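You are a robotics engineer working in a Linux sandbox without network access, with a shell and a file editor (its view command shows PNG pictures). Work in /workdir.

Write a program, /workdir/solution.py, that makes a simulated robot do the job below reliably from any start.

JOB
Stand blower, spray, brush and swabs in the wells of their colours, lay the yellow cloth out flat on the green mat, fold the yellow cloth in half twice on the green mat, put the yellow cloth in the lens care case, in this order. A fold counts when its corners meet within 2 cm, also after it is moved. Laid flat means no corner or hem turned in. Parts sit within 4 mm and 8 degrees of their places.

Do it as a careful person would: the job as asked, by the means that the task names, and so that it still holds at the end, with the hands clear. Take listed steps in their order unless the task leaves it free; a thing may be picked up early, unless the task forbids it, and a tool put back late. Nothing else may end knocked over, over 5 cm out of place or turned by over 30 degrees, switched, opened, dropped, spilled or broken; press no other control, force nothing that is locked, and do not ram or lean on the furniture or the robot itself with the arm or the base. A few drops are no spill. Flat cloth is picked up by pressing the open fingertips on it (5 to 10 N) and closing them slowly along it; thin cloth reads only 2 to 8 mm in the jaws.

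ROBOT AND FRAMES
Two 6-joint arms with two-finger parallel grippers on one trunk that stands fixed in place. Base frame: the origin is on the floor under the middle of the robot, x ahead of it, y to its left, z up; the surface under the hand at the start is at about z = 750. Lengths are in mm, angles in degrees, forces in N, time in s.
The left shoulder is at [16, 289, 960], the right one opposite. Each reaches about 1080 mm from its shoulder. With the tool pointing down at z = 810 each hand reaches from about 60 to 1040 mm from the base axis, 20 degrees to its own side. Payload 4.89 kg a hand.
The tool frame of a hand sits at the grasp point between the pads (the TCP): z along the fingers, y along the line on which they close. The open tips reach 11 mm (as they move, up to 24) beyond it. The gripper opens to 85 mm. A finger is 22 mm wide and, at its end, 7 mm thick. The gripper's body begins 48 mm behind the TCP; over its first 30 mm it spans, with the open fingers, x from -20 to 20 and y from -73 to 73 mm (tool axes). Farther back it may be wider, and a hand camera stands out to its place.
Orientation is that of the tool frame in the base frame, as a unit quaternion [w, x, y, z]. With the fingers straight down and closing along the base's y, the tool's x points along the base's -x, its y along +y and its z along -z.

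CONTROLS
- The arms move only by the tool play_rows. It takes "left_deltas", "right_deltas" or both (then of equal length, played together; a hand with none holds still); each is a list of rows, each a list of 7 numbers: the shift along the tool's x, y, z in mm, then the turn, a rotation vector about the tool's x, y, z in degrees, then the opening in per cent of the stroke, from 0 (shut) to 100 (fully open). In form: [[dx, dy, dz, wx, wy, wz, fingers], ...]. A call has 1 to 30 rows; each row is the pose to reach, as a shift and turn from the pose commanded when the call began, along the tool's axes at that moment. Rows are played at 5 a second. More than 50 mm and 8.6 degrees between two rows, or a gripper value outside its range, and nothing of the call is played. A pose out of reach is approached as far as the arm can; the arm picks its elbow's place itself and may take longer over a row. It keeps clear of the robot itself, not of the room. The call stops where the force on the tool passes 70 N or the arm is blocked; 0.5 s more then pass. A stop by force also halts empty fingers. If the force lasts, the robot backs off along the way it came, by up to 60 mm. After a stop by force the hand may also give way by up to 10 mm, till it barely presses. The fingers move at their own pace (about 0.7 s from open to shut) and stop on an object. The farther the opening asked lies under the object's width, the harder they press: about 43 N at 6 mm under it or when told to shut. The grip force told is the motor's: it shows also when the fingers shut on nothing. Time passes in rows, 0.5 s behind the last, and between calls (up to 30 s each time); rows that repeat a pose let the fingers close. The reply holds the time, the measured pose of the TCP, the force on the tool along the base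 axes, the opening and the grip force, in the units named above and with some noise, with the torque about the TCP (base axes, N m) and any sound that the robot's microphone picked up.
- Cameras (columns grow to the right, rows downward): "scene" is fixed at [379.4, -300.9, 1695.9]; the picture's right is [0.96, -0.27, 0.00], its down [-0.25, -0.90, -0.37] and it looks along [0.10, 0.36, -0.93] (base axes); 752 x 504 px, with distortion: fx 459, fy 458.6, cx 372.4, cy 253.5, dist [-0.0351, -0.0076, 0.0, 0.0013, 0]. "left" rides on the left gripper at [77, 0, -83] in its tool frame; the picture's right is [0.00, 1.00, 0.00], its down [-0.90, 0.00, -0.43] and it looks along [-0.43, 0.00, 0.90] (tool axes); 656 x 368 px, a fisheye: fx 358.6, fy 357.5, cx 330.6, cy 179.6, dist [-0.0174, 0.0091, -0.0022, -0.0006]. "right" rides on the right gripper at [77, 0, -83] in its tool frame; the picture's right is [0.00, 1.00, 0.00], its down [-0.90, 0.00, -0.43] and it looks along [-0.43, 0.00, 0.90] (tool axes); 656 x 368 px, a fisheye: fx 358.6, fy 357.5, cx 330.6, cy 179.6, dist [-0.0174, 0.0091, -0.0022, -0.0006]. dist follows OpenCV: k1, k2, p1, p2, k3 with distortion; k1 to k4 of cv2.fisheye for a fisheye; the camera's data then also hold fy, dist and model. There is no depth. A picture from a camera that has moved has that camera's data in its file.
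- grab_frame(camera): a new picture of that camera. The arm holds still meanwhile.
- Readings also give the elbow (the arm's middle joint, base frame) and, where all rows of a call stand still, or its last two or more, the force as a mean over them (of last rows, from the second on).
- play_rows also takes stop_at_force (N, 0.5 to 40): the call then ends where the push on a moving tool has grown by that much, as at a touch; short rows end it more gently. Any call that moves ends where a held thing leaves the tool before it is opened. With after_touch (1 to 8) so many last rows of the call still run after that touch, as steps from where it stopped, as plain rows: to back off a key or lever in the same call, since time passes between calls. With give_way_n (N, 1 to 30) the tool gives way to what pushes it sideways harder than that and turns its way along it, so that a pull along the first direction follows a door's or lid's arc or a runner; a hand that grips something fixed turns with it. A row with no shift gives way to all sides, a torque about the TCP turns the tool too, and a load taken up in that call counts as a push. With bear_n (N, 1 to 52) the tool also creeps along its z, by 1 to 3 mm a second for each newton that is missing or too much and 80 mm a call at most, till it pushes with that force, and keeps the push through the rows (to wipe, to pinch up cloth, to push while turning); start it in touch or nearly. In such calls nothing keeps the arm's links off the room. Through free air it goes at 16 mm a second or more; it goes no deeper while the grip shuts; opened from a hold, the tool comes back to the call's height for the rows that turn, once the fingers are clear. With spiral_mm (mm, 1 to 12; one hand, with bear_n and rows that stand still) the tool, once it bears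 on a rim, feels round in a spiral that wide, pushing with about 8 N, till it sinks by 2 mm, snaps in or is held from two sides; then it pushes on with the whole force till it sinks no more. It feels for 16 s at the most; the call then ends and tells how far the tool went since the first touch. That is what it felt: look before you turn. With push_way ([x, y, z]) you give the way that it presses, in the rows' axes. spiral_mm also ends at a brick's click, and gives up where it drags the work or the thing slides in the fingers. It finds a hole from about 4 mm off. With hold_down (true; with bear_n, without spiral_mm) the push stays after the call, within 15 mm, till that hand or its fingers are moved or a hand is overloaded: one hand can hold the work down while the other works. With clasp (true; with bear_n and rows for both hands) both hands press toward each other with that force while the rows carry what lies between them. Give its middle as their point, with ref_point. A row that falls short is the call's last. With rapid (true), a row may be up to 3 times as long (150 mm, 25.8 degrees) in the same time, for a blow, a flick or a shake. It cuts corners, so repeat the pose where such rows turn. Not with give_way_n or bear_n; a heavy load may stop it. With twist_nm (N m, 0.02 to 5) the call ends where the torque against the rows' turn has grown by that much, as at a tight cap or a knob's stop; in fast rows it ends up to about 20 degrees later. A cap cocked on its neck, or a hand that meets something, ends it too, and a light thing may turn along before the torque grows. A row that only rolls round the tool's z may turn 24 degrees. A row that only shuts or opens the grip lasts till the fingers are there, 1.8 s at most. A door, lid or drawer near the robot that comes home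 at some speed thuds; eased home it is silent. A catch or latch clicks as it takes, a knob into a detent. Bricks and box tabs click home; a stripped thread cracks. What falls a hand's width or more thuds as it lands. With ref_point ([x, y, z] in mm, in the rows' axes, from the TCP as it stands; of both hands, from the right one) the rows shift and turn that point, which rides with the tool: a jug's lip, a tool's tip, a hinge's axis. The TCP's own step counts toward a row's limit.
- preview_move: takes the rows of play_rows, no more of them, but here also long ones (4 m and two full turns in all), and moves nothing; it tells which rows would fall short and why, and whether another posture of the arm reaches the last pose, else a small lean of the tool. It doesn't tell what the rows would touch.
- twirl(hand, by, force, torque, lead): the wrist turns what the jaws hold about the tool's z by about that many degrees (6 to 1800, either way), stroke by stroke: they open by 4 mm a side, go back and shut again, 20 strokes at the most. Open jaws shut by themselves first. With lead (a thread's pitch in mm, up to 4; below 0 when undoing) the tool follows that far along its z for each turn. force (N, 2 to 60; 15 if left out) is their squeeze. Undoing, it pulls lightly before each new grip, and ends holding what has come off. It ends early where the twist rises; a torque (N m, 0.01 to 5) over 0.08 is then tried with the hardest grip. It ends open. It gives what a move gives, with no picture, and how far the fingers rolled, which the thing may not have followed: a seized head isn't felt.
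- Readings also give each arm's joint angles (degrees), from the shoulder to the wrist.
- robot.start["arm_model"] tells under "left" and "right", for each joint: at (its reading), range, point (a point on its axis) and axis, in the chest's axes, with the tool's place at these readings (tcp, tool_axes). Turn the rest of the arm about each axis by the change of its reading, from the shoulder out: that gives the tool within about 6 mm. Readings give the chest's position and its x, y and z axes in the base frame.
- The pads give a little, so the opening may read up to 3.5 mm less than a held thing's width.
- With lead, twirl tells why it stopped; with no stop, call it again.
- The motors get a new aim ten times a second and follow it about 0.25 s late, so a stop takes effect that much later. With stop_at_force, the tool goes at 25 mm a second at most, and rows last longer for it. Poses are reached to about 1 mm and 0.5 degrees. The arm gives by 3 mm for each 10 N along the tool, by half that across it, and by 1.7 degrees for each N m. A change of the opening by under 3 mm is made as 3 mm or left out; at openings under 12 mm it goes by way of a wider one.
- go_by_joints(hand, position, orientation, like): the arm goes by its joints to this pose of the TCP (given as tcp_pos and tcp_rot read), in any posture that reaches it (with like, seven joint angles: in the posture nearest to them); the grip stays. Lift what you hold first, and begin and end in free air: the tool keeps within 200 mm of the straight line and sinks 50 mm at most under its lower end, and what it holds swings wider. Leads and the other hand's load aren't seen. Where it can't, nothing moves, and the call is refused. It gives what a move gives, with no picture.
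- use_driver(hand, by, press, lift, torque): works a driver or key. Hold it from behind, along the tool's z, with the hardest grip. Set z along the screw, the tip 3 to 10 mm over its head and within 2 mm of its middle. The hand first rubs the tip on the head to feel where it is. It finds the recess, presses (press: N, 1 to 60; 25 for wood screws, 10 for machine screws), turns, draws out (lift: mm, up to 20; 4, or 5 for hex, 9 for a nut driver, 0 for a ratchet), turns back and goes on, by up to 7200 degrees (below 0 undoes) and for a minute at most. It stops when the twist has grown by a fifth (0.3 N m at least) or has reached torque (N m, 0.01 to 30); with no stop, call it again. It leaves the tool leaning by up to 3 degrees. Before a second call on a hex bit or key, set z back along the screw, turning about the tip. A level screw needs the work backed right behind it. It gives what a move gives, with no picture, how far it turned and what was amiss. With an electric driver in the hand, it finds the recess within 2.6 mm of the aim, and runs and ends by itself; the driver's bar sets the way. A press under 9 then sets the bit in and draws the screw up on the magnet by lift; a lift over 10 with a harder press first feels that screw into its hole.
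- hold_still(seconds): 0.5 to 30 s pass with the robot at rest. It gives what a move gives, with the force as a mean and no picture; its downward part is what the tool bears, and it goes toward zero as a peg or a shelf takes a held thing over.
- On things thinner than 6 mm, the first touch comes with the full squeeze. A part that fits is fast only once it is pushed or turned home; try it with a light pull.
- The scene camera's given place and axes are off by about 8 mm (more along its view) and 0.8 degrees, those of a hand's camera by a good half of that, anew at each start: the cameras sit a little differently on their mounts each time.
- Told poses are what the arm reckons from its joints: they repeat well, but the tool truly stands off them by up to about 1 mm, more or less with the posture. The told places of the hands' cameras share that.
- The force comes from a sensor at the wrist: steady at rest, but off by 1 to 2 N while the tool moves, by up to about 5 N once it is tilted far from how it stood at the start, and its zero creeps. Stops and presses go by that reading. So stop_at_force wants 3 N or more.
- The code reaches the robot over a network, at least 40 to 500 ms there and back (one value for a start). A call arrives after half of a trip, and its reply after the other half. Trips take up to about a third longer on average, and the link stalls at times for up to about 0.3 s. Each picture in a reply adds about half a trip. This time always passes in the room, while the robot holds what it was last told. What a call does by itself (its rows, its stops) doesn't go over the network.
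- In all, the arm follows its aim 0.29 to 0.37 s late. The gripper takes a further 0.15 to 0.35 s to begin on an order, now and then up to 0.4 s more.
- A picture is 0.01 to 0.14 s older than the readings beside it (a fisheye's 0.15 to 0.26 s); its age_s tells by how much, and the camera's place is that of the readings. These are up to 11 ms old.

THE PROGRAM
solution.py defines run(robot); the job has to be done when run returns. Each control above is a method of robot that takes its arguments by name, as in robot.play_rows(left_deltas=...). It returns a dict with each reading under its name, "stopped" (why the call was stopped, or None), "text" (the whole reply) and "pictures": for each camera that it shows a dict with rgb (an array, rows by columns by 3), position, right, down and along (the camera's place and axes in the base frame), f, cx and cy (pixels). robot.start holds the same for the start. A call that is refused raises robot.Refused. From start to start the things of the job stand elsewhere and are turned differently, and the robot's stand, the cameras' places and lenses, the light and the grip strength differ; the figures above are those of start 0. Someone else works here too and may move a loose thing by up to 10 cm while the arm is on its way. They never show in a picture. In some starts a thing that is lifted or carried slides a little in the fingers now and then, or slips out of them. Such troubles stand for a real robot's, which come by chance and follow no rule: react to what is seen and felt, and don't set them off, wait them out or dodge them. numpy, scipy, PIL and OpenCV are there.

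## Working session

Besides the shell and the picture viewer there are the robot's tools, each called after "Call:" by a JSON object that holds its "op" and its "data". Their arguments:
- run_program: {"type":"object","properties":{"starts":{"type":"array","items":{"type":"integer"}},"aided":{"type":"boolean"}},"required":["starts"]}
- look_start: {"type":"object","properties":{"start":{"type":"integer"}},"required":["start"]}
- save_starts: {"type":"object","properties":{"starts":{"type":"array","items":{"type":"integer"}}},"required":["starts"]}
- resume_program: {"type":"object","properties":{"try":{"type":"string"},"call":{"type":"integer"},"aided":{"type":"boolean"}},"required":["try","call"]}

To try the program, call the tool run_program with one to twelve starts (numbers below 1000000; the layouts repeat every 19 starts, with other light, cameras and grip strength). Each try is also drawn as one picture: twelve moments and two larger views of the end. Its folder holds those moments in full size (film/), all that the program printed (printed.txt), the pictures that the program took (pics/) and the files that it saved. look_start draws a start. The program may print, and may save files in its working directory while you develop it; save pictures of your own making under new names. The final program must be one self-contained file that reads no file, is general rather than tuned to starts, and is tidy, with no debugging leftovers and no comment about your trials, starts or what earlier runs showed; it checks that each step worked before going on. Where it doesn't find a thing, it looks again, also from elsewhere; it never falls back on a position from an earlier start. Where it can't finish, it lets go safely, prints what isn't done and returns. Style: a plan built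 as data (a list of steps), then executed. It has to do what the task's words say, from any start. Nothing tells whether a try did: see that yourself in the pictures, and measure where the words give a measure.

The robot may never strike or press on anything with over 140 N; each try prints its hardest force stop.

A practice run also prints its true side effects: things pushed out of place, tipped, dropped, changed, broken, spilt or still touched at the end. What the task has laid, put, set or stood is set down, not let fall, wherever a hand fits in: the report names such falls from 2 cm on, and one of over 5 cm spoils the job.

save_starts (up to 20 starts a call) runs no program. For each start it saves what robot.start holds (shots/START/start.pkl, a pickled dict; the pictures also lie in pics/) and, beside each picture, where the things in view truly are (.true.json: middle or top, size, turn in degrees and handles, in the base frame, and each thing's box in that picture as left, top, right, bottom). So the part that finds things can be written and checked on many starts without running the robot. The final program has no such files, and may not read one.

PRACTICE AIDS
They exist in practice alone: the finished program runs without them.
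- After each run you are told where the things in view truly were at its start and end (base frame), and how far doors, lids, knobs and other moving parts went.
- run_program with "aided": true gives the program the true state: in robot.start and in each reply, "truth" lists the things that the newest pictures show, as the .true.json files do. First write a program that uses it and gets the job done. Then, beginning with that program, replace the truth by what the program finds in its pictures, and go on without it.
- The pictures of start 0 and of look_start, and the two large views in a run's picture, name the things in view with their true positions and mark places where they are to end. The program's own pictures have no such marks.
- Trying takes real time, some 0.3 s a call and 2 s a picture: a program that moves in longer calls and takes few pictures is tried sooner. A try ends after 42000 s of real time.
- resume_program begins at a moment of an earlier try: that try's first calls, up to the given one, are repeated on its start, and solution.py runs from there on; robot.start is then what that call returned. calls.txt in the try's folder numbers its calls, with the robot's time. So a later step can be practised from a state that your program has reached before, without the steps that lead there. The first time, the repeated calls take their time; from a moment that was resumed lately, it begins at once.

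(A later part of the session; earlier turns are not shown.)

```bash
cd /workdir; cat dev/src/10_camera.py; cat dev/src/30_motion.py
```

```text
"""Stands four lens care items in their wells, spreads and folds the cloth, and packs it.

Lengths are in mm, angles in degrees, forces in N; places are in the base frame.
"""
import contextlib
import functools
import itertools
import re
from collections import namedtuple

import cv2
import numpy as np
from scipy import ndimage
from scipy.optimize import least_squares, minimize
from scipy.spatial.transform import Rotation as Rot

HANDS = ('left', 'right')
TABLE_Z = 750.0
MAT_Z = 752.0


class Trouble(Exception):
    """A step cannot be finished."""


# ---------------------------------------------------------------- plane geometry

def unit(angle):
    return np.array([np.cos(np.radians(angle)), np.sin(np.radians(angle))])


def heading(v):
    return float(np.degrees(np.arctan2(v[1], v[0])))


def turned(points, angle):
    c, s = unit(angle)
    return np.asarray(points, float) @ np.array([[c, s], [-s, c]])


def wrap(angle, near=0.0, period=360.0):
    return (angle - near + period / 2) % period - period / 2 + near


def norm(v):
    return np.linalg.norm(v, axis=-1)


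def at(xy, z):
    return np.array([xy[0], xy[1], z], float)


def box_corners(middle, size, angle=0.0):
    signs = np.array([[1, 1], [-1, 1], [-1, -1], [1, -1]])
    return turned(signs * np.asarray(size) / 2, angle) + middle


def box_distance(points, middle, size, angle=0.0):
    """Signed distance of points from a rectangle, negative inside."""
    q = np.abs(turned(np.asarray(points) - middle, -angle)) - np.asarray(size) / 2
    return norm(np.maximum(q, 0)) + np.minimum(q.max(axis=-1), 0)


# ---------------------------------------------------------------- cameras

class View:
    """A picture with its camera; `mount` is a small shift and turn of the camera in its own axes."""

    def __init__(self, picture, mount=None, gap=85.0):
        self.picture = picture
        self.rgb = np.ascontiguousarray(picture['rgb'])
        self.fisheye = picture.get('model') == 'fisheye'
        self.dist = np.array(picture.get('dist', np.zeros(5)), float)
        self.focal = np.array([picture['f'], picture.get('fy', picture['f'])])
        self.middle = np.array([picture['cx'], picture['cy']])
        self.told_axes = np.stack([picture[k] for k in ('right', 'down', 'along')], axis=1)
        self.eye, self.axes = self.pose(np.zeros(6) if mount is None else mount)
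        self.clear = np.ones(self.rgb.shape[:2], np.uint8)
        if self.fisheye:
            finger = FINGER_SHUT + (FINGER_OPEN - FINGER_SHUT) * gap / 85
            for side in (1, -1):
                cv2.fillPoly(self.clear, [np.int32(finger * [side, 1] + self.middle)], 0)

    def pose(self, mount):
        turn = Rot.from_rotvec(mount[3:], degrees=True).as_matrix()
        return self.picture['position'] + self.told_axes @ mount[:3], self.told_axes @ turn

    def project(self, points):
        x, y, z = np.moveaxis((np.asarray(points, float) - self.eye) @ self.axes, -1, 0)
        k = self.dist
        if self.fisheye:
            r = np.maximum(np.hypot(x, y), 1e-9)
            t = np.arctan2(r, z)
            gain = t * np.polyval([k[3], k[2], k[1], k[0], 1], t * t) / r
            u, v = x * gain, y * gain
            valid = t < 1.35
        else:
            a, b = x / np.maximum(z, 1), y / np.maximum(z, 1)
            r2 = a * a + b * b
            gain = np.polyval([k[4], k[1], k[0], 1], r2)
            u = a * gain + 2 * k[2] * a * b + k[3] * (r2 + 2 * a * a)
            v = b * gain + k[2] * (r2 + 2 * b * b) + 2 * k[3] * a * b
            valid = r2 < 1.6
        return np.where(valid[..., None], np.stack([u, v], -1) * self.focal + self.middle, -1000.0)

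    def rays(self, pixels):
        """Unit rays through pixels, in the camera's own axes."""
        matrix = np.array([[self.focal[0], 0, self.middle[0]], [0, self.focal[1], self.middle[1]], [0, 0, 1]])
        undo = cv2.fisheye.undistortPoints if self.fisheye else cv2.undistortPoints
        flat = undo(np.asarray(pixels, float).reshape(-1, 1, 2), matrix, self.dist).reshape(-1, 2)
        rays = np.column_stack([flat, np.ones(len(flat))])
        return rays / norm(rays)[:, None]

    def on_level(self, pixels, z):
        return hit_level(self.eye, self.rays(pixels) @ self.axes.T, z)

    def sample(self, image, points):
        uv = self.project(points).astype(np.float32)
        grid = uv.reshape(-1, uv.shape[-2], 2)
        out = cv2.remap(image, grid[..., 0], grid[..., 1], cv2.INTER_LINEAR)
        return out.reshape(uv.shape[:-1] + image.shape[2:])


def hit_level(eye, rays, z):
    return eye[:2] + rays[:, :2] * ((z - eye[2]) / np.minimum(rays[:, 2], -1e-3))[:, None]


# A finger's outline in a hand camera's picture, in pixels from the middle.
FINGER_OPEN = np.array([[325, 200], [275, 115], [200, 110], [150, 42], [105, 42], [90, 95], [115, 200]])
FINGER_SHUT = np.array([[290, 200], [130, 90], [60, 80], [38, 14], [-4, 14], [-4, 95], [-4, 200]])


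class Plan:
    """A view redrawn from above on the level z: rows run along x, columns along y."""

    def __init__(self, view, middle, half, z, step=1.0):
        self.view, self.z, self.step = view, z, step
        self.origin = np.asarray(middle, float)[:2] - half
        count = int(2 * half / step) + 1
        self.xy = self.origin + step * np.stack(np.mgrid[:count, :count], -1)
        uv = view.project(np.dstack([self.xy, np.full((count, count), z)])).astype(np.float32)
        self.rgb = cv2.remap(view.rgb, uv[..., 0], uv[..., 1], cv2.INTER_LINEAR)
        self.seen = cv2.remap(view.clear * 255, uv[..., 0], uv[..., 1], cv2.INTER_LINEAR) > 250

    def place(self, pixels):
        return self.origin + self.step * np.asarray(pixels, float)[..., ::-1]

    def read(self, image, xy):
        index = np.moveaxis((np.asarray(xy, float) - self.origin) / self.step, -1, 0)
        return ndimage.map_coordinates(image, index, order=1, mode='constant')


def peak(scores):
    """Place (column, row) and height of a map's peak, to a fraction of a cell."""
    _, top, _, (col, row) = cv2.minMaxLoc(scores)
    place = np.array([col, row], float)
    if 0 < col < scores.shape[1] - 1 and 0 < row < scores.shape[0] - 1:
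        for axis, (a, b) in enumerate([(scores[row, col - 1], scores[row, col + 1]),
                                       (scores[row - 1, col], scores[row + 1, col])]):
            place[axis] += 0.5 * (b - a) / max(2 * top - a - b, 1e-6)
    return place, top


def common_marks(first, second, middle, search):
    """Rays of two views to the same marks in the grain of the table top."""
    patch, plans, greys = 14, [], []
    for view in (first, second):
        plan = Plan(view, middle, 330, TABLE_Z)
        grey = np.log(plan.rgb.astype(np.float32)[..., :2].sum(axis=2) + 20)
        greys.append(cv2.GaussianBlur(grey, (0, 0), 1.2) - cv2.GaussianBlur(grey, (0, 0), 6))
        plans.append(plan)
    bare = [(is_colour(p.rgb, 'wood') | is_colour(p.rgb, 'green')) & p.seen for p in plans]
    usable = ndimage.minimum_filter(ndimage.median_filter(bare[0] & bare[1], 5), 2 * patch + 9, mode='constant')
    usable &= ndimage.minimum_filter(np.ones_like(usable), 2 * (patch + search) + 3, mode='constant')
    marks = cv2.goodFeaturesToTrack(greys[0], 250, 0.002, 12, mask=usable.astype(np.uint8), blockSize=13)
    pairs = []
    for col, row in ([] if marks is None else marks[:, 0].astype(int)):
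        reach = patch + search
        scores = cv2.matchTemplate(greys[1][row - reach:row + reach + 1, col - reach:col + reach + 1],
                                   greys[0][row - patch:row + patch + 1, col - patch:col + patch + 1],
                                   cv2.TM_CCOEFF_NORMED)
        place, score = peak(scores)
        if score > 0.7 and np.abs(place - search).max() < search - 1:
            pairs.append([[col, row], place - search + [col, row]])
    pairs = np.array(pairs, float).reshape(-1, 2, 2)
    rays = []
    for k, plan in enumerate(plans):
        points = np.column_stack([plan.place(pairs[:, k]), np.full(len(pairs), TABLE_Z)])
        rays.append((points - plan.view.eye) @ plan.view.axes)
    levels = np.where(plans[0].read(is_colour(plans[0].rgb, 'green') * 1.0, plans[0].place(pairs[:, 0])) > 0.5,
                      MAT_Z, TABLE_Z)
    return rays[0], rays[1], levels


def fit_mounts(shots, middle):
    """How each camera sits on its mount, from the agreement of its views of the table top."""
    names = sorted({name for name, _ in shots})
    spread = np.concatenate([[8, 8, 12, 0.8, 0.8, 0.8] if n == 'scene' else [4, 4, 4, 0.5, 0.5, 0.5]
                             for n in names])
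    values, misses = np.zeros(6 * len(names)), np.zeros(0)
    for search in (26, 6):
        mounts = dict(zip(names, values.reshape(-1, 6)))
        views = [(name, View(picture, mounts[name])) for name, picture in shots]
        links = [(a, b, *common_marks(a[1], b[1], middle, search))
                 for a, b in itertools.combinations(views, 2)]

        def gaps(x):
            trial = dict(zip(names, x.reshape(-1, 6)))
            out = []
            for a, b, rays_a, rays_b, levels in links:
                (eye_a, axes_a), (eye_b, axes_b) = a[1].pose(trial[a[0]]), b[1].pose(trial[b[0]])
                out.append(hit_level(eye_a, rays_a @ axes_a.T, levels) - hit_level(eye_b, rays_b @ axes_b.T, levels))
            return np.concatenate(out)

        for scale in (4.0, 0.7):
            values = least_squares(lambda x: np.concatenate([gaps(x).ravel(), x / spread]), values,
                                   loss='cauchy', f_scale=scale, x_scale=spread, max_nfev=25).x
        misses = norm(gaps(values))
    return dict(zip(names, values.reshape(-1, 6))), misses


# ---------------------------------------------------------------- the robot

OPEN = 85.0
POINTING_DOWN = Rot.from_matrix(np.diag([-1.0, 1.0, -1.0]))
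CAMERA_BACK, CAMERA_UP = 77.0, 83.0
OUTWARD = {'left': 1.0, 'right': -1.0}

# yaw: heading from the camera to the fingers, which close across it; lean: where the fingertips point.
Pose = namedtuple('Pose', 'pos yaw gap lean', defaults=[(0.0, 0.0)])


class Slipped(Exception):
    """What a hand held has left it."""


class Blocked(Exception):
    """A move ended against something."""


def rotation(pose):
    tilt = Rot.from_rotvec([pose.lean[1], -pose.lean[0], 0], degrees=True)
    return tilt * Rot.from_euler('z', pose.yaw, degrees=True) * POINTING_DOWN


def pose_at(pos, turn, like):
    """A place and a rotation as a pose, with the gap of another and the yaw that is nearest to its own."""
    axis = turn.apply([0, 0, 1])
    lean = axis[:2] / max(norm(axis[:2]), 1e-9) * np.degrees(np.arccos(np.clip(-axis[2], -1, 1)))
    yaw = -np.degrees((rotation(Pose(None, 0.0, 0.0, lean)).inv() * turn).as_rotvec()[2])
    return Pose(pos, wrap(yaw, like.yaw), like.gap, lean)


def between(a, b, share):
    return Pose(*(np.asarray(p, float) + (np.asarray(q, float) - p) * share for p, q in zip(a, b)))


def tip_reach(gap):
    """How far the fingertips stand out beyond the grasp point."""
    return 24 - 13 * (gap / OPEN) ** 2.5


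def other(hand):
    return HANDS[1 - HANDS.index(hand)]


class Rig:
    """The two arms and three cameras, moved by poses in the base frame."""

    def __init__(self, robot):
        self.robot = robot
        self.readings = dict(robot.start)
        self.mounts = {}
        chest = np.array(robot.start['chest position'])
        self.shoulder = {hand: chest + robot.start['arm_model'][hand]['point'][0] for hand in HANDS}
        self.aim = {hand: Pose(None, 0.0, min(self.width(hand), OPEN)) for hand in HANDS}
        for hand in HANDS:
            self.sync(hand)

    def pos(self, hand):
        return np.array(self.readings[hand + '_tcp_pos'], float)

    def force(self, hand):
        return np.array(self.readings[hand + '_contact_force'], float)

    def width(self, hand):
        return self.readings[hand + '_width']

    def sync(self, hand, pressing=0.0):
        """Takes the measured pose as the commanded one; a pressing arm has given way."""
        w, x, y, z = self.readings[hand + '_tcp_rot']
        turn = Rot.from_quat([x, y, z, w])
        self.aim[hand] = pose_at(self.pos(hand) + turn.apply([0, 0, 0.3 * pressing]), turn, self.aim[hand])

    def bearing(self, hand, xy):
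        """The heading of the arm when its hand is over a place."""
        way = np.asarray(xy)[:2] - self.shoulder[hand][:2]
        return heading(way) + OUTWARD[hand] * np.degrees(np.arcsin(min(133 / norm(way), 1)))

    def reaches(self, hand, pose, margin=12.0):
        axis = rotation(pose).apply([0, 0, 1])
        wrist = np.asarray(pose.pos) - 242 * axis
        bearing = self.bearing(hand, wrist)
        normal = at(unit(bearing + 90), 0)
        link = np.cross(axis, normal)
        knuckle = wrist - 100 * link / norm(link) - self.shoulder[hand]
        span = norm(knuckle - normal * (knuckle @ normal))
        return 150 < span < 817 - margin and abs(pose.yaw - bearing) < 165

    def yaws(self, hand, xy, yaw, period=180.0):
        """The equivalent yaws that the wrist can take over a place, the nearest to its present one first."""
        choices = wrap(yaw, 0, period) + period * np.arange(-4, 5)
        return sorted(choices[np.abs(choices - self.bearing(hand, xy)) < 160], key=lambda y: abs(y - self.aim[hand].yaw))

    def move(self, paths, step=45.0, hold=0, **options):
        """Moves hands together through equally many poses each; True if a touch that was asked for ended it."""
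        rows = {hand: [self.aim[hand]] for hand in paths}
        for leg in zip(*paths.values()):
            starts = [rows[hand][-1] for hand in paths]
            count = max(max(norm(np.asarray(b.pos) - a.pos) / step,
                            (abs(b.yaw - a.yaw) + norm(np.asarray(b.lean) - a.lean)) / 8.0, 1)
                        for a, b in zip(starts, leg))
            count = int(np.ceil(count))
            for hand, a, b in zip(paths, starts, leg):
                rows[hand] += [between(a, b, k / count) for k in range(1, count + 1)]
        rows = {hand: poses[1:] + poses[-1:] * hold for hand, poses in rows.items()}
        for _ in range(12):
            left = len(next(iter(rows.values())))
            if not left:
                return False
            size = int(np.ceil(left / np.ceil(left / 30)))
            played = self.play({hand: poses[:size] for hand, poses in rows.items()}, options)
            if played is None:
                return True
            rows = {hand: poses[played:] for hand, poses in rows.items()}
        raise Blocked('the move does not come to its end')

    def deltas(self, rows):
        """Poses for each hand as the robot takes them."""
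        deltas = {}
        for hand, poses in rows.items():
            start, back = self.aim[hand].pos, rotation(self.aim[hand]).inv()
            deltas[hand + '_deltas'] = [
                [*back.apply(pose.pos - start).tolist(), *(back * rotation(pose)).as_rotvec(degrees=True).tolist(),
                 float(np.clip(pose.gap / OPEN * 100, 0, 100))] for pose in poses]
        return deltas

    def play(self, rows, options):
        """Plays one call and tells how many of its rows are done; None after a touch that was asked for."""
        reply = self.robot.play_rows(**self.deltas(rows), **options)
        self.readings.update(reply)
        stopped = reply['stopped']
        for hand, poses in rows.items():
            self.aim[hand] = poses[-1]
            if stopped or 'bear_n' in options or norm(self.pos(hand) - poses[-1].pos) > 8:
                self.sync(hand, 0.0 if stopped else options.get('bear_n', 0.0))
        note('move', stopped, options, *[(hand, self.pos(hand), self.force(hand), self.width(hand)) for hand in rows])
        if not stopped:
            return len(poses)
        if 'left the tool' in stopped:
            if all(self.pinches(hand) for hand in rows):    # only a fold of cloth has settled in the jaws
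                return int(re.search(r'row (\d+)', stopped)[1]) - 1
            raise Slipped(stopped)
        if 'stop_at_force' in options or 'spiral_mm' in options:
            return None
        raise Blocked(stopped)

    def pinches(self, hand):
        """Whether jaws that are told to shut have something thin between them."""
        return self.aim[hand].gap < 7 and self.width(hand) > 0.3

    def go(self, hand, *poses, **options):
        return self.move({hand: poses}, **options)

    def changed(self, hand, rise=0.0, **parts):
        """The hand's commanded pose with some parts changed."""
        pose = self.aim[hand]._replace(**parts)
        return pose._replace(pos=pose.pos + np.array([0, 0, rise]))

    def over(self, hand, pose, height):
        """Up to a height, across at that height and down to a pose."""
        now = self.aim[hand]
        top = max(height, pose.pos[2])
        return [now._replace(pos=at(now.pos, max(now.pos[2], height))), pose._replace(pos=at(pose.pos, top)), pose]

    def settle(self, *hands):
        self.move({hand: [self.aim[hand]] for hand in hands}, hold=1)

    def picture(self, camera):
        return self.robot.grab_frame(camera=camera)['pictures'][camera]

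    def view(self, camera):
        """A new picture; a hand that takes one is at rest in free air, so its pose is read anew."""
        if camera in HANDS:
            self.sync(camera)
        return View(self.picture(camera), self.mounts.get(camera), self.width(camera) if camera in HANDS else OPEN)


def camera_over(xy, height, yaw, back=0.0):
    """The pose that has the hand's camera at a height, `back` short of a place."""
    return Pose(at(np.asarray(xy) + unit(yaw) * (CAMERA_BACK - back), height - CAMERA_UP), yaw, OPEN)
```

```bash
cd /workdir; cat dev/src/20_vision.py
```

```text
# ---------------------------------------------------------------- colours

# Hue range (0 to 180, may wrap), least saturation, least brightness.
COLOURS = {
    'wood': (170, 15, 45, 30),
    'orange': (5, 18, 120, 70),
    'yellow': (18, 36, 70, 45),
    'green': (40, 88, 70, 25),
    'blue': (98, 120, 80, 35),
    'purple': (128, 165, 70, 30),
}


def is_colour(rgb, name):
    low, high, saturation, brightness = COLOURS[name]
    h, s, v = cv2.split(cv2.cvtColor(rgb, cv2.COLOR_RGB2HSV))
    hue = (h >= low) & (h <= high) if low < high else (h >= low) | (h <= high)
    return hue & (s >= saturation) & (v >= brightness)


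def ramp(x, low, high):
    return np.clip((x - low) / (high - low), 0, 1).astype(np.float32)


def likeness(rgb, name):
    """How much each pixel looks like the paint of an item or of its well, 0 to 1."""
    soft = cv2.GaussianBlur(rgb, (0, 0), 0.7)
    r, g, b = np.moveaxis(soft.astype(np.float32) + 4, -1, 0)
    top = np.maximum(np.maximum(r, g), b)
    colourless = ramp((top - np.minimum(np.minimum(r, g), b)) / top, 0.42, 0.25)
    if name == 'plain':
        return colourless
    if name == 'dark':
        return ramp(r / np.median(r), 0.75, 0.45)
    if name == 'orange':
        hue, wood = (g - b) / np.maximum(r - b, 1), is_colour(soft, 'wood')
        deep = ramp((g - b) / top, 0.15, 0.27) * ramp(g / b / np.percentile(np.append((g / b)[wood], 1.15), 25), 1.3, 1.75)
        glaring = ramp(hue - np.percentile(np.append(hue[wood], 0.22), 25), 0.1, 0.15) * ramp(hue, 0.62, 0.55) * ramp(r, 175, 205)
        return np.maximum(is_colour(soft, name) * deep, glaring * ramp((r - b) / r, 0.3, 0.42))
    if name == 'green':
        return is_colour(soft, name) * ramp(b / g, 0.67, 0.57)
    return is_colour(soft, name).astype(np.float32)


def largest_patch(mask):
    labels, count = ndimage.label(mask)
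    return labels == 1 + np.argmax(np.bincount(labels.ravel())[1:]) if count else mask


def climb(score, start, steps):
    """The nearest maximum of a score."""
    start = np.asarray(start, float)
    found = minimize(lambda x: -score(x), start, method='Nelder-Mead',
                     options={'initial_simplex': np.vstack([start, start + np.diag(steps)]),
                              'xatol': 0.03, 'fatol': 1e-4})
    return found.x, -found.fun


def grid(*ranges):
    """All combinations of (half width, step) offsets."""
    axes = [np.arange(-half, half + step / 2, step) for half, step in ranges]
    return np.stack(np.meshgrid(*axes, indexing='ij'), -1).reshape(-1, len(axes))


# ---------------------------------------------------------------- the mat

MAT_SIZE = np.array([296.0, 320.0])
Spot = namedtuple('Spot', 'middle angle')


def find_mat(views, near, half):
    """The mat, placed by its near, far and right edges; the case may cover its left part."""
    plans = [Plan(view, near, half, MAT_Z, 2.0) for view in views]
    green = np.any([is_colour(p.rgb, 'green') & p.seen for p in plans], axis=0)
    patch = largest_patch(ndimage.binary_opening(green, np.ones((9, 9))))
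    if patch.sum() * 4 < 0.3 * MAT_SIZE.prod():
        return None
    points = plans[0].xy[patch & ~ndimage.binary_erosion(patch)]
    angle = min(np.arange(-20, 20.1, 0.25),
                key=lambda a: np.ptp(turned(points, -a)[:, 0]) - np.percentile(turned(points - points.mean(0), -a)[:, 1], 1)
                + np.percentile(turned(points - points.mean(0), -a)[:, 1], 12))
    x, y = turned(points, -angle).T
    if abs(np.ptp(x) - MAT_SIZE[0]) > 25:
        return None
    middle = [(x.min() + x.max()) / 2, np.percentile(y, 6) - 1 + MAT_SIZE[1] / 2]
    return Spot(turned(middle, angle), float(angle))


# ---------------------------------------------------------------- the items

# parts: (colour, [(height, radius), ...]) from the foot up; well: place in the case's own axes.
Item = namedtuple('Item', 'name colour parts width grip_height well well_radius')
ITEMS = (
    Item('blower', 'orange', [('orange', [(0, 17), (20, 17), (32, 22), (52, 22), (68, 8)]),
                              ('dark', [(68, 6.5), (98, 2)])], 44, 56, (-68, 98.3), 20),
    Item('spray', 'blue', [('blue', [(0, 15), (58, 15)]),
                           ('plain', [(58, 9), (68, 9), (68.1, 6.5), (83, 6.5)])], 30, 53, (-18, 98.3), 18),
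    Item('brush', 'green', [('green', [(0, 11), (48, 11)]), (None, [(48, 8.5), (60, 8.5)]),
                            ('plain', [(60, 8), (78, 11.5), (88, 6)])], 22, 50, (27, 98.3), 14),
    Item('swabs', 'purple', [('purple', [(0, 13), (62, 13)]),
                             ('plain', [(62, 14), (74, 14)])], 28, 58, (71, 98.3), 16),
)
CIRCLE = np.array([unit(a) for a in range(0, 360, 6)])


def item_height(item):
    return item.parts[-1][1][-1][0]


def slices(item):
    """Height, radius and part number of thin slices of an item."""
    rows = []
    for number, (_, profile) in enumerate(item.parts):
        heights, radii = np.array(profile, float).T
        for h in np.linspace(heights[0], heights[-1], int(np.ptp(heights) / 2) + 1):
            rows.append((h, np.interp(h, heights, radii), number))
    return np.array(rows).T


def discs(item, eye, foot):
    """An upright item's slices as the eye throws them on the level of its foot."""
    heights, radii, numbers = slices(item)
    gain = (eye[2] - foot[2]) / (eye[2] - foot[2] - heights)
    return eye[:2] + (foot[:2] - eye[:2]) * gain[:, None], radii * gain, numbers.astype(int)


def outline(middles, radii):
    """Points and outward normals round a union of discs."""
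    points = middles[:, None] + radii[:, None, None] * CIRCLE
    depth = (radii - norm(points[:, :, None] - middles)).max(axis=2)
    points, normals = points[depth < 0.02], np.broadcast_to(CIRCLE, points.shape)[depth < 0.02]
    _, keep = np.unique(np.round(points / 2.5), axis=0, return_index=True)
    return points[keep], normals[keep]


def item_scores(view, item, feet):
    """For each foot place, how well the colours show the item upright there; and the share of it in view."""
    feet = np.asarray(feet, float)
    maps = {c: likeness(view.rgb, c) for c, _ in item.parts if c}
    clear = (view.clear * ~is_colour(view.rgb, 'yellow')).astype(np.float32)
    away = feet[:, :2] - view.eye[:2]
    distances = norm(away)
    along = away / np.maximum(distances, 1e-6)[:, None]
    across = along[:, ::-1] * [-1, 1]
    scores, shares = np.zeros(len(feet)), np.zeros(len(feet))
    bands = np.round(distances / 20)
    for band in np.unique(bands):
        chosen = np.flatnonzero(bands == band)
        foot = at(view.eye[:2] + [distances[chosen].mean(), 0], feet[0, 2])
        middles, radii, numbers = discs(item, view.eye, foot)
        middles = middles - foot[:2]
        rim, normals = outline(middles, radii)
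        cells = grid((2 * radii.max() + middles[-1, 0], 3.0), (radii.max(), 3.0))
        inside = norm(cells[:, None] - middles) < radii
        owner = np.where(inside, numbers, -1).max(axis=1)

        def mean_of(image, local, most):
            local = local[np.linspace(0, len(local) - 1, min(most, len(local))).astype(int)]
            xy = (feet[chosen, None, :2] + local[:, :1] * along[chosen, None] + local[:, 1:] * across[chosen, None])
            points = np.dstack([xy, np.full(xy.shape[:2], feet[0, 2])])
            seen = view.sample(clear, points)
            return (view.sample(image, points) * seen).sum(axis=1) / np.maximum(seen.sum(axis=1), 1), seen.mean(axis=1)

        body = cells[owner == 0] if (owner == 0).sum() > 5 else rim
        head_colour = item.parts[-1][0]
        in_body, share = mean_of(maps[item.colour], body, 50)
        round_body, _ = mean_of(maps[item.colour], rim + 4 * normals, 40)
        in_head, _ = mean_of(maps[head_colour], cells[owner == len(item.parts) - 1], 25)
        scores[chosen] = (in_body - round_body) * (0.4 + 0.6 * in_head)
        shares[chosen] = share
    return scores, shares


def edge_score(view, item, foot):
    """A score of the sideways shift of an upright item: the colour step across its outline."""
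    plan = Plan(view, foot, 230, foot[2], 0.75)
    logs = np.log(cv2.GaussianBlur(plan.rgb.astype(np.float32), (0, 0), 0.8) + 12)
    layers = [logs[..., 1] * 0.7, (logs[..., 0] - logs[..., 1]) * 1.5, (logs[..., 1] - logs[..., 2]) * 1.5]
    middles, radii, _ = discs(item, view.eye, foot)
    rim, normals = outline(middles, radii)
    nearest = np.abs(norm(rim[:, None] - middles) - radii).argmin(axis=1)
    gain = (radii / slices(item)[1])[nearest, None]
    keep = plan.read(ndimage.binary_erosion(plan.seen, iterations=6) * 1.0, rim) > 0.9
    rim, normals, gain = rim[keep], normals[keep], gain[keep]

    def score(shift):
        points = rim + gain * np.asarray(shift)[..., None, :]
        steps = [plan.read(layer, points + 1.2 * normals) - plan.read(layer, points - 1.2 * normals) for layer in layers]
        return np.sqrt(np.sqrt(np.square(steps).sum(axis=0))).sum(axis=-1) / 60
    return score


def find_item(views, item, near, half, level=TABLE_Z, exclude=None):
    """Where an item stands upright, or None."""
    def best_of(places):
        feet = np.column_stack([places, np.full(len(places), level)])
        scores, shares = np.moveaxis(np.array([item_scores(v, item, feet) for v in views]), 1, 0)
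        weights = ramp(shares, 0.3, 0.7)
        total = (scores * weights).sum(axis=0) / np.maximum(weights.sum(axis=0), 1)
        return places[total.argmax()], total.max()

    places = np.asarray(near) + grid((half, 4.0), (half, 4.0))
    if exclude is not None:
        places = places[~exclude(places)]
    place, score = best_of(places)
    place, score = best_of(place + grid((6, 1.0), (6, 1.0)))
    note('item', item.name, place, score)
    if score < 0.25:
        return None
    edges = [edge_score(v, item, at(place, level)) for v in views]
    shifts = grid((4, 1.0), (4, 1.0))
    start = shifts[sum(edge(shifts) for edge in edges).argmax()]
    return place + climb(lambda x: sum(edge(x) for edge in edges), start, [0.5, 0.5])[0]


# ---------------------------------------------------------------- the case

CASE_SIZE = np.array([200.0, 275.0])
CASE_TOP_Z, WELL_TOP_Z, CASE_FLOOR_Z = 779.0, 772.0, 755.0
TRAY_MIDDLE, TRAY_SIZE = np.array([0.0, -38.0]), np.array([194.0, 193.0])
CASE_WALLS = [((-98.5, -136), (-98.5, 136)), ((98.5, -136), (98.5, 136)), ((-98.5, -136), (98.5, -136)),
              ((-98.5, 136), (98.5, 136)), ((-98.5, 60), (98.5, 60))]


def on_case(case, local):
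    return case.middle + turned(local, case.angle)


def ridge_score(view, points, normals, z, width):
    """A score of the case's place: how much brighter than their sides the given thin rims are."""
    image = np.log(cv2.GaussianBlur(view.rgb.astype(np.float32).sum(axis=2), (0, 0), 0.8) + 30)
    local = points + np.array([0, -width, width])[:, None, None] * normals
    clear = cv2.erode(view.clear, np.ones((5, 5)), borderValue=0)

    def score(x):
        xy = turned(local, x[2]) + x[:2]
        uv = view.project(np.dstack([xy, np.full(xy.shape[:2], z + (x[3] if len(x) > 3 else 0))]))
        index = [uv[..., 1], uv[..., 0]]
        rim, one, other = ndimage.map_coordinates(image, index, order=1, mode='nearest')
        seen = ndimage.map_coordinates(clear, index, order=0).all(axis=0)
        return (np.tanh(2 * rim - one - other) * seen).sum() / len(points)
    return score


def wall_score(view):
    points = np.concatenate([np.linspace(a, b, 40) for a, b in CASE_WALLS])
    normals = np.concatenate([[(1, 0) if a[0] == b[0] else (0, 1)] * 40 for a, b in CASE_WALLS])
    return ridge_score(view, points, normals, CASE_TOP_Z, 3.5)


def ring_score(view, items):
    points = np.concatenate([item.well + item.well_radius * CIRCLE for item in items])
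    return ridge_score(view, points, np.concatenate([CIRCLE] * len(items)), WELL_TOP_Z, 2.6)


def find_case(views, near, half):
    """The case, by its grey shape and the colours of its wells, then by the rims of its walls."""
    step = 4.0
    plans = [Plan(view, near, half + 200, WELL_TOP_Z + 4, step / 2) for view in views]
    seen = np.maximum(sum(p.seen.astype(np.float32) for p in plans), 1)

    def merged(maps, size):
        return cv2.blur(sum(m * p.seen for m, p in zip(maps, plans)).astype(np.float32) / seen, (size, size))

    grey = merged([2 * likeness(p.rgb, 'plain') - 1 for p in plans], 5)
    paints = [merged([likeness(p.rgb, item.colour) for p in plans], 19) for item in ITEMS]
    body = grid((88, 44), (125, 25))
    body = body[body[:, 1] < 60]
    edge = np.concatenate([np.linspace(a, b, 6, endpoint=False) for a, b in
                           zip(box_corners(0, CASE_SIZE + 34), np.roll(box_corners(0, CASE_SIZE + 34), 1, axis=0))])
    margin, size = int(200 / (step / 2)), len(grey)

    def shifted(image, local, angle):
        rows, cols = np.round(turned(local, angle) / (step / 2)).astype(int) + margin
        return image[rows:rows + size - 2 * margin:2, cols:cols + size - 2 * margin:2]

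    best = (-np.inf, None)
    for angle in np.arange(0, 360, 4.0):
        shape = (sum(shifted(grey, p, angle) for p in body) / len(body)
                 - sum(shifted(grey, p, angle) for p in edge) / len(edge))
        colour = sum(np.minimum(shifted(paint, item.well, angle), 0.3) for paint, item in zip(paints, ITEMS))
        total = (shape + colour) * (colour > 0.35)
        index = np.unravel_index(total.argmax(), total.shape)
        if total[index] > best[0]:
            best = (total[index], np.array([*plans[0].xy[margin + 2 * index[0], margin + 2 * index[1]], angle]))
    if best[0] < 1.2:
        return None
    rims = [score for view in views for score in (wall_score(view), ring_score(view, ITEMS))]

    def score(x):
        return sum(rim(x) for rim in rims) / len(views)

    for reach in ((24, 9, 3), (33, 33, 7.5)):
        guess = best[1]
        for offsets in (grid(*zip(reach, (3, 3, 1.5))), grid((3, 1), (3, 1), (1.5, 0.5))):
            guess = max(guess + np.column_stack([turned(offsets[:, :2], guess[2]), offsets[:, 2]]), key=score)
        guess, height = climb(score, guess, [0.5, 0.5, 0.3])
        note('case', guess, best[0], height)
        if height > 0.33:
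            return Spot(guess[:2], wrap(guess[2]))
    return None


def find_well(view, case, item, empty):
    """From close by: the case as its bright rims show it, set by the item's own well; None if they are elsewhere."""
    rings, walls, own = ring_score(view, empty), wall_score(view), ring_score(view, [item])
    guess = np.array([*case.middle, case.angle])
    guess = max(guess + grid((6, 1), (6, 1), (0, 1)), key=lambda x: rings(x) + walls(x))
    guess, _ = climb(lambda x: rings(x) + walls(x), [*guess, 0], [0.5, 0.5, 0.3, 1.0])
    shift, height = climb(lambda x: own([*(guess[:2] + x), *guess[2:]]), [0, 0], [0.4, 0.4])
    note('well', guess, shift, height)
    return Spot(guess[:2] + shift, wrap(guess[2])) if height > 0.25 and norm(shift) < 2.5 else None


# ---------------------------------------------------------------- items in any pose

UP = np.array([0.0, 0.0, 1.0])
Sight = namedtuple('Sight', 'foot axis')     # axis: the way from the foot to the head


def tilt_of(axis):
    return float(np.degrees(np.arccos(np.clip(axis[2], -1, 1))))


def swung(axis, by):
    """An axis swung about two directions across it, by degrees."""
    across = np.linalg.svd(axis[None])[2][1:]
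    return Rot.from_rotvec(np.asarray(by) @ across, degrees=True).apply(axis)


def hull(pixels):
    return cv2.convexHull(np.int32(pixels.reshape(-1, 2) * 8))


def well_mask(view, item, case, margin):
    """The pixels that an item's well takes up."""
    mask, rim = np.zeros_like(view.clear), on_case(case, item.well + (item.well_radius + margin) * CIRCLE)
    well = view.project([[at(xy, z) for xy in rim] for z in (CASE_FLOOR_Z + 1, WELL_TOP_Z)])
    if well.min() > -999:
        cv2.fillConvexPoly(mask, hull(well), 1, shift=3)
    return mask > 0


def paint_of(view, item, case, seated=False):
    """How much each pixel shows an item's paint, and where that can be told: not behind fingers or cloth, nor at its empty well."""
    telling = view.clear * ~is_colour(view.rgb, 'yellow') * (seated | ~well_mask(view, item, case, 3.5))
    return likeness(view.rgb, item.colour) * telling, telling


def paint_places(views, item, case, near):
    """The middles of patches of an item's colour and size, the nearest first."""
    places = []
    for view in views:
        plan = Plan(view, near, 600, TABLE_Z + 25, 3.0)
        paint = view.sample(paint_of(view, item, case)[0], np.dstack([plan.xy, np.full(plan.seen.shape, plan.z)]))
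        count, _, stats, middles = cv2.connectedComponentsWithStats(np.uint8(ndimage.binary_opening(paint > 0.5, np.ones((3, 3)))))
        for area, place in zip(stats[1:, cv2.CC_STAT_AREA] * 9, plan.place(middles[1:])):
            if 200 < area < 6000 and all(norm(place - known) > 45 for known in places):
                places.append(place)
    return sorted(places, key=lambda place: norm(place - near))


class Patch:
    """The patch of an item's colour that a view shows round a point, to compare with drawings of the item."""

    def __init__(self, view, item, point, case, seated=False):
        self.view = view
        self.well = well_mask(view, item, case, 1.0) & seated
        paint, self.telling = paint_of(view, item, case, seated)
        labels = ndimage.label(ndimage.binary_opening(paint > 0.4, np.ones((3, 3))))[0]
        uv = view.project(point + grid((24, 4), (24, 4), (0, 1))).round().astype(int)
        met = np.unique(ndimage.map_coordinates(labels, uv.T[::-1], order=0))
        self.paint = paint * ndimage.binary_dilation(np.isin(labels, met[met > 0]), iterations=2)
        self.area = self.paint.sum()
        knots = np.array([(*knot, number) for number, (_, profile) in enumerate(item.parts, 1) for knot in profile])
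        self.heights, self.radii, self.numbers = knots.T
        self.pieces = np.flatnonzero(np.diff(self.numbers) == 0)

    def drawing(self, sight):
        """A window of the picture, and the number of the part that each of its pixels would show."""
        middles = sight.foot + self.heights[:, None] * sight.axis
        uv = self.view.project(middles[:, None] + self.radii[:, None, None] * (CIRCLE[::3] @ np.linalg.svd(sight.axis[None])[2][1:]))
        low, high = (np.int32(np.clip(edge, 0, self.paint.shape[::-1])) for edge in (uv.min(axis=(0, 1)) - 8, uv.max(axis=(0, 1)) + 8))
        parts = np.zeros(np.maximum(high - low, 0)[::-1], np.uint8)
        for k in self.pieces[::1 if (self.view.eye - middles[1]) @ sight.axis > 0 else -1] if parts.size else []:
            cv2.fillConvexPoly(parts, hull(uv[k:k + 2] - low), int(self.numbers[k]), shift=3)
        return np.s_[low[1]:high[1], low[0]:high[0]], parts

    def overlap(self, sight):
        """The share that the patch and the drawn body have in common."""
        window, parts = self.drawing(sight)
        body = ((parts == 1) | (parts == 0) & self.well[window]) & (self.telling[window] > 0)
        common = self.paint[window][body].sum()
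        return common / max(body.sum() + (self.paint[window].sum() * 3 + self.area) / 4 - common, 1)

    def head_contrast(self, sight):
        """How much the place of the drawn head differs from what is round it, 0 to 1."""
        window, parts = self.drawing(sight)
        head = (parts > 1) & (self.telling[window] > 0)
        beside = ndimage.binary_dilation(head, iterations=6) & ~ndimage.binary_dilation(parts > 0, iterations=2)
        if head.sum() < 10 or beside.sum() < 10:
            return 0.0
        logs = np.log(self.view.rgb[window] + 20.0)
        return np.minimum(norm(logs[head][:, None] - logs[beside][::4]).min(axis=1) * 3, 1).mean()

    def pixels(self):
        return np.argwhere(self.paint > 0.5)[:, ::-1]


def fit_item(views, item, near, case):
    """How an item stands or lies, from views at some distance from each other; None if it is not there."""
    patches = [Patch(view, item, at(near, TABLE_Z + 25), case) for view in views]
    if min(patch.area for patch in patches) < 100:
        return None
    height = min(np.arange(TABLE_Z + 8, TABLE_Z + 70, 2),
                 key=lambda z: np.ptp([p.view.on_level(p.pixels().mean(axis=0), z)[0] for p in patches], axis=0).sum())
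    middle, way = line_through(np.concatenate([p.view.on_level(p.pixels()[::5], height) for p in patches]))
    fits = []
    for seed in (UP, at(way, 0), at(-way, 0)):
        def sight(x):
            axis = swung(seed, x[3:])
            return Sight(x[:3] - axis * item.parts[0][1][-1][0] / 2, axis)

        best = [*middle, height, 0, 0]
        for scale in (1.0, 0.4):
            best, overlap = climb(lambda x: np.mean([p.overlap(sight(x)) for p in patches]), best, scale * np.array([4, 4, 4, 15, 15]))
        fits.append((overlap + 0.3 * np.mean([p.head_contrast(sight(best)) for p in patches]), overlap, sight(best)))
    note('fits', [(round(float(f[0]), 2), round(float(f[1]), 2), f[2].foot.round(), f[2].axis.round(2)) for f in fits])
    _, overlap, found = max(fits, key=lambda fit: fit[0])
    return found if overlap > 0.55 else None


def stands_at(view, item, foot, case, tilt):
    """Whether a view shows an item on a place, upright within an angle."""
    seated = foot[2] == CASE_FLOOR_Z
    patch = Patch(view, item, foot + 38 * UP, case, seated)

    def sight(x):
        return Sight(foot + at(x[2:], 0), swung(UP, x[:2]))

    best, share = climb(lambda x: patch.overlap(sight(x)) - 0.004 * norm(x[2:]) ** 2, np.zeros(4), [4, 4, 1, 1])
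    note('stands', item.name, norm(best[:2]), best[2:], share)
    return share > (0.65 if seated else 0.5) and norm(best[:2]) < tilt


def slid_by(view, item, foot, case):
    """How far a held item has slid down from where its foot should be; None if it is far down or askew."""
    patch = Patch(view, item, foot + 30 * UP, case)
    overlap, slide = max((patch.overlap(Sight(foot - slide * UP, UP)), slide) for slide in range(-3, 20))
    note('slid', item.name, slide, overlap)
    return slide if overlap > (0.6 if item.colour == 'orange' else 0.8) and slide < 9 else None


# ---------------------------------------------------------------- the cloth

CLOTH_SIDE = 246.0
SPACING = 2.0       # between the points of an outline

# inward: heading of the bisector into the cloth; rise: how far two views of it differ, nil where it lies flat.
Corner = namedtuple('Corner', 'tip inward angle rise index')
# outline: anticlockwise from above; middle, size, angle: the smallest rectangle round it.
Cloth = namedtuple('Cloth', 'outline corners area middle size angle')


def cross(a, b):
    return a[..., 0] * b[..., 1] - a[..., 1] * b[..., 0]


def area_of(outline):
    return cross(outline, np.roll(outline, -1, axis=0)).sum() / 2


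def line_through(points):
    """A point and the direction of the best line through points."""
    middle = points.mean(axis=0)
    way = np.linalg.svd(points - middle, full_matrices=False)[2][0]
    return middle, way * np.sign(way @ (points[-1] - points[0]))


def meeting(a, b):
    return a[0] + a[1] * cross(b[0] - a[0], b[1]) / cross(a[1], b[1])


def yellow_patch(plan):
    yellow = ndimage.binary_opening(is_colour(cv2.GaussianBlur(plan.rgb, (0, 0), 0.8), 'yellow'), np.ones((3, 3)))
    return ndimage.binary_fill_holes(largest_patch(yellow & plan.seen))


def outline_of(plan, patch):
    contours, _ = cv2.findContours(patch.astype(np.uint8), cv2.RETR_EXTERNAL, cv2.CHAIN_APPROX_NONE)
    points = ndimage.gaussian_filter1d(plan.place(contours[0][:, 0]), 1.5, axis=0, mode='wrap')
    points = points if area_of(points) > 0 else points[::-1]
    points = np.vstack([points, points[:1]])
    along = np.concatenate([[0], np.cumsum(norm(np.diff(points, axis=0)))])
    return np.column_stack([np.interp(np.arange(0, along[-1], SPACING), along, c) for c in points.T])


def corners_of(outline, rises):
    """The pointed places of an outline."""
    before, after = outline - np.roll(outline, 9, axis=0), np.roll(outline, -9, axis=0) - outline
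    turns = np.degrees(np.arctan2(cross(before, after), (before * after).sum(axis=1)))
    rises = ndimage.uniform_filter1d(rises, 31, mode='wrap')
    corners = []
    for index in np.flatnonzero((turns > 35) & (turns == ndimage.maximum_filter1d(turns, 15, mode='wrap'))):
        one, two = (line_through(outline.take(index + way * np.arange(2, 17), axis=0, mode='wrap')) for way in (1, -1))
        angle = wrap(heading(two[1]) - heading(one[1]), 180)
        if 20 < angle < 150:
            tip = meeting(one, two)
            tip = tip if norm(tip - outline[index]) < 5 else outline[index]
            corners.append(Corner(tip, heading(one[1]) + angle / 2, angle, rises[index], index))
    return corners


def find_cloth(views, near, level=MAT_Z, whole=True, half=300):
    """The cloth as far as the views agree on it; with `whole`, None unless each shows all of it."""
    plans = [Plan(view, near, half, level + 2) for view in views]
    patches = [yellow_patch(plan) for plan in plans]
    if whole and any((patch & ~ndimage.binary_erosion(plan.seen, iterations=3)).any() for plan, patch in zip(plans, patches)):
        return None
    common = largest_patch(np.all(patches, axis=0))
    if common.sum() < 3000:
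        return None
    outline = outline_of(plans[0], common)
    rises = plans[0].read(ndimage.distance_transform_edt(np.any(patches, axis=0)), outline) - 1
    middle, size, angle = cv2.minAreaRect(outline.astype(np.float32))
    size = size[::-1] if abs(wrap(angle, 0, 180)) > 45 else size
    return Cloth(outline, corners_of(outline, rises), common.sum(), np.array(middle), np.array(size), wrap(angle, 0, 90))


def corner_near(cloth, xy, within):
    corners = [c for c in (cloth.corners if cloth else []) if norm(c.tip - xy) < within]
    return min(corners, key=lambda c: norm(c.tip - xy), default=None)


def is_flat(cloth, allowance):
    """Four square corners, a full side apart, round the full area: no corner or hem is turned in."""
    tips = np.array([c.tip for c in cloth.corners if abs(c.angle - 90) < 13 + allowance]).reshape(-1, 2)
    return (len(tips) == 4 and np.abs(norm(tips - np.roll(tips, 1, axis=0)) - CLOTH_SIDE).max() < 7 + allowance
            and cloth.area > CLOTH_SIDE * (CLOTH_SIDE - 4 - allowance))
```

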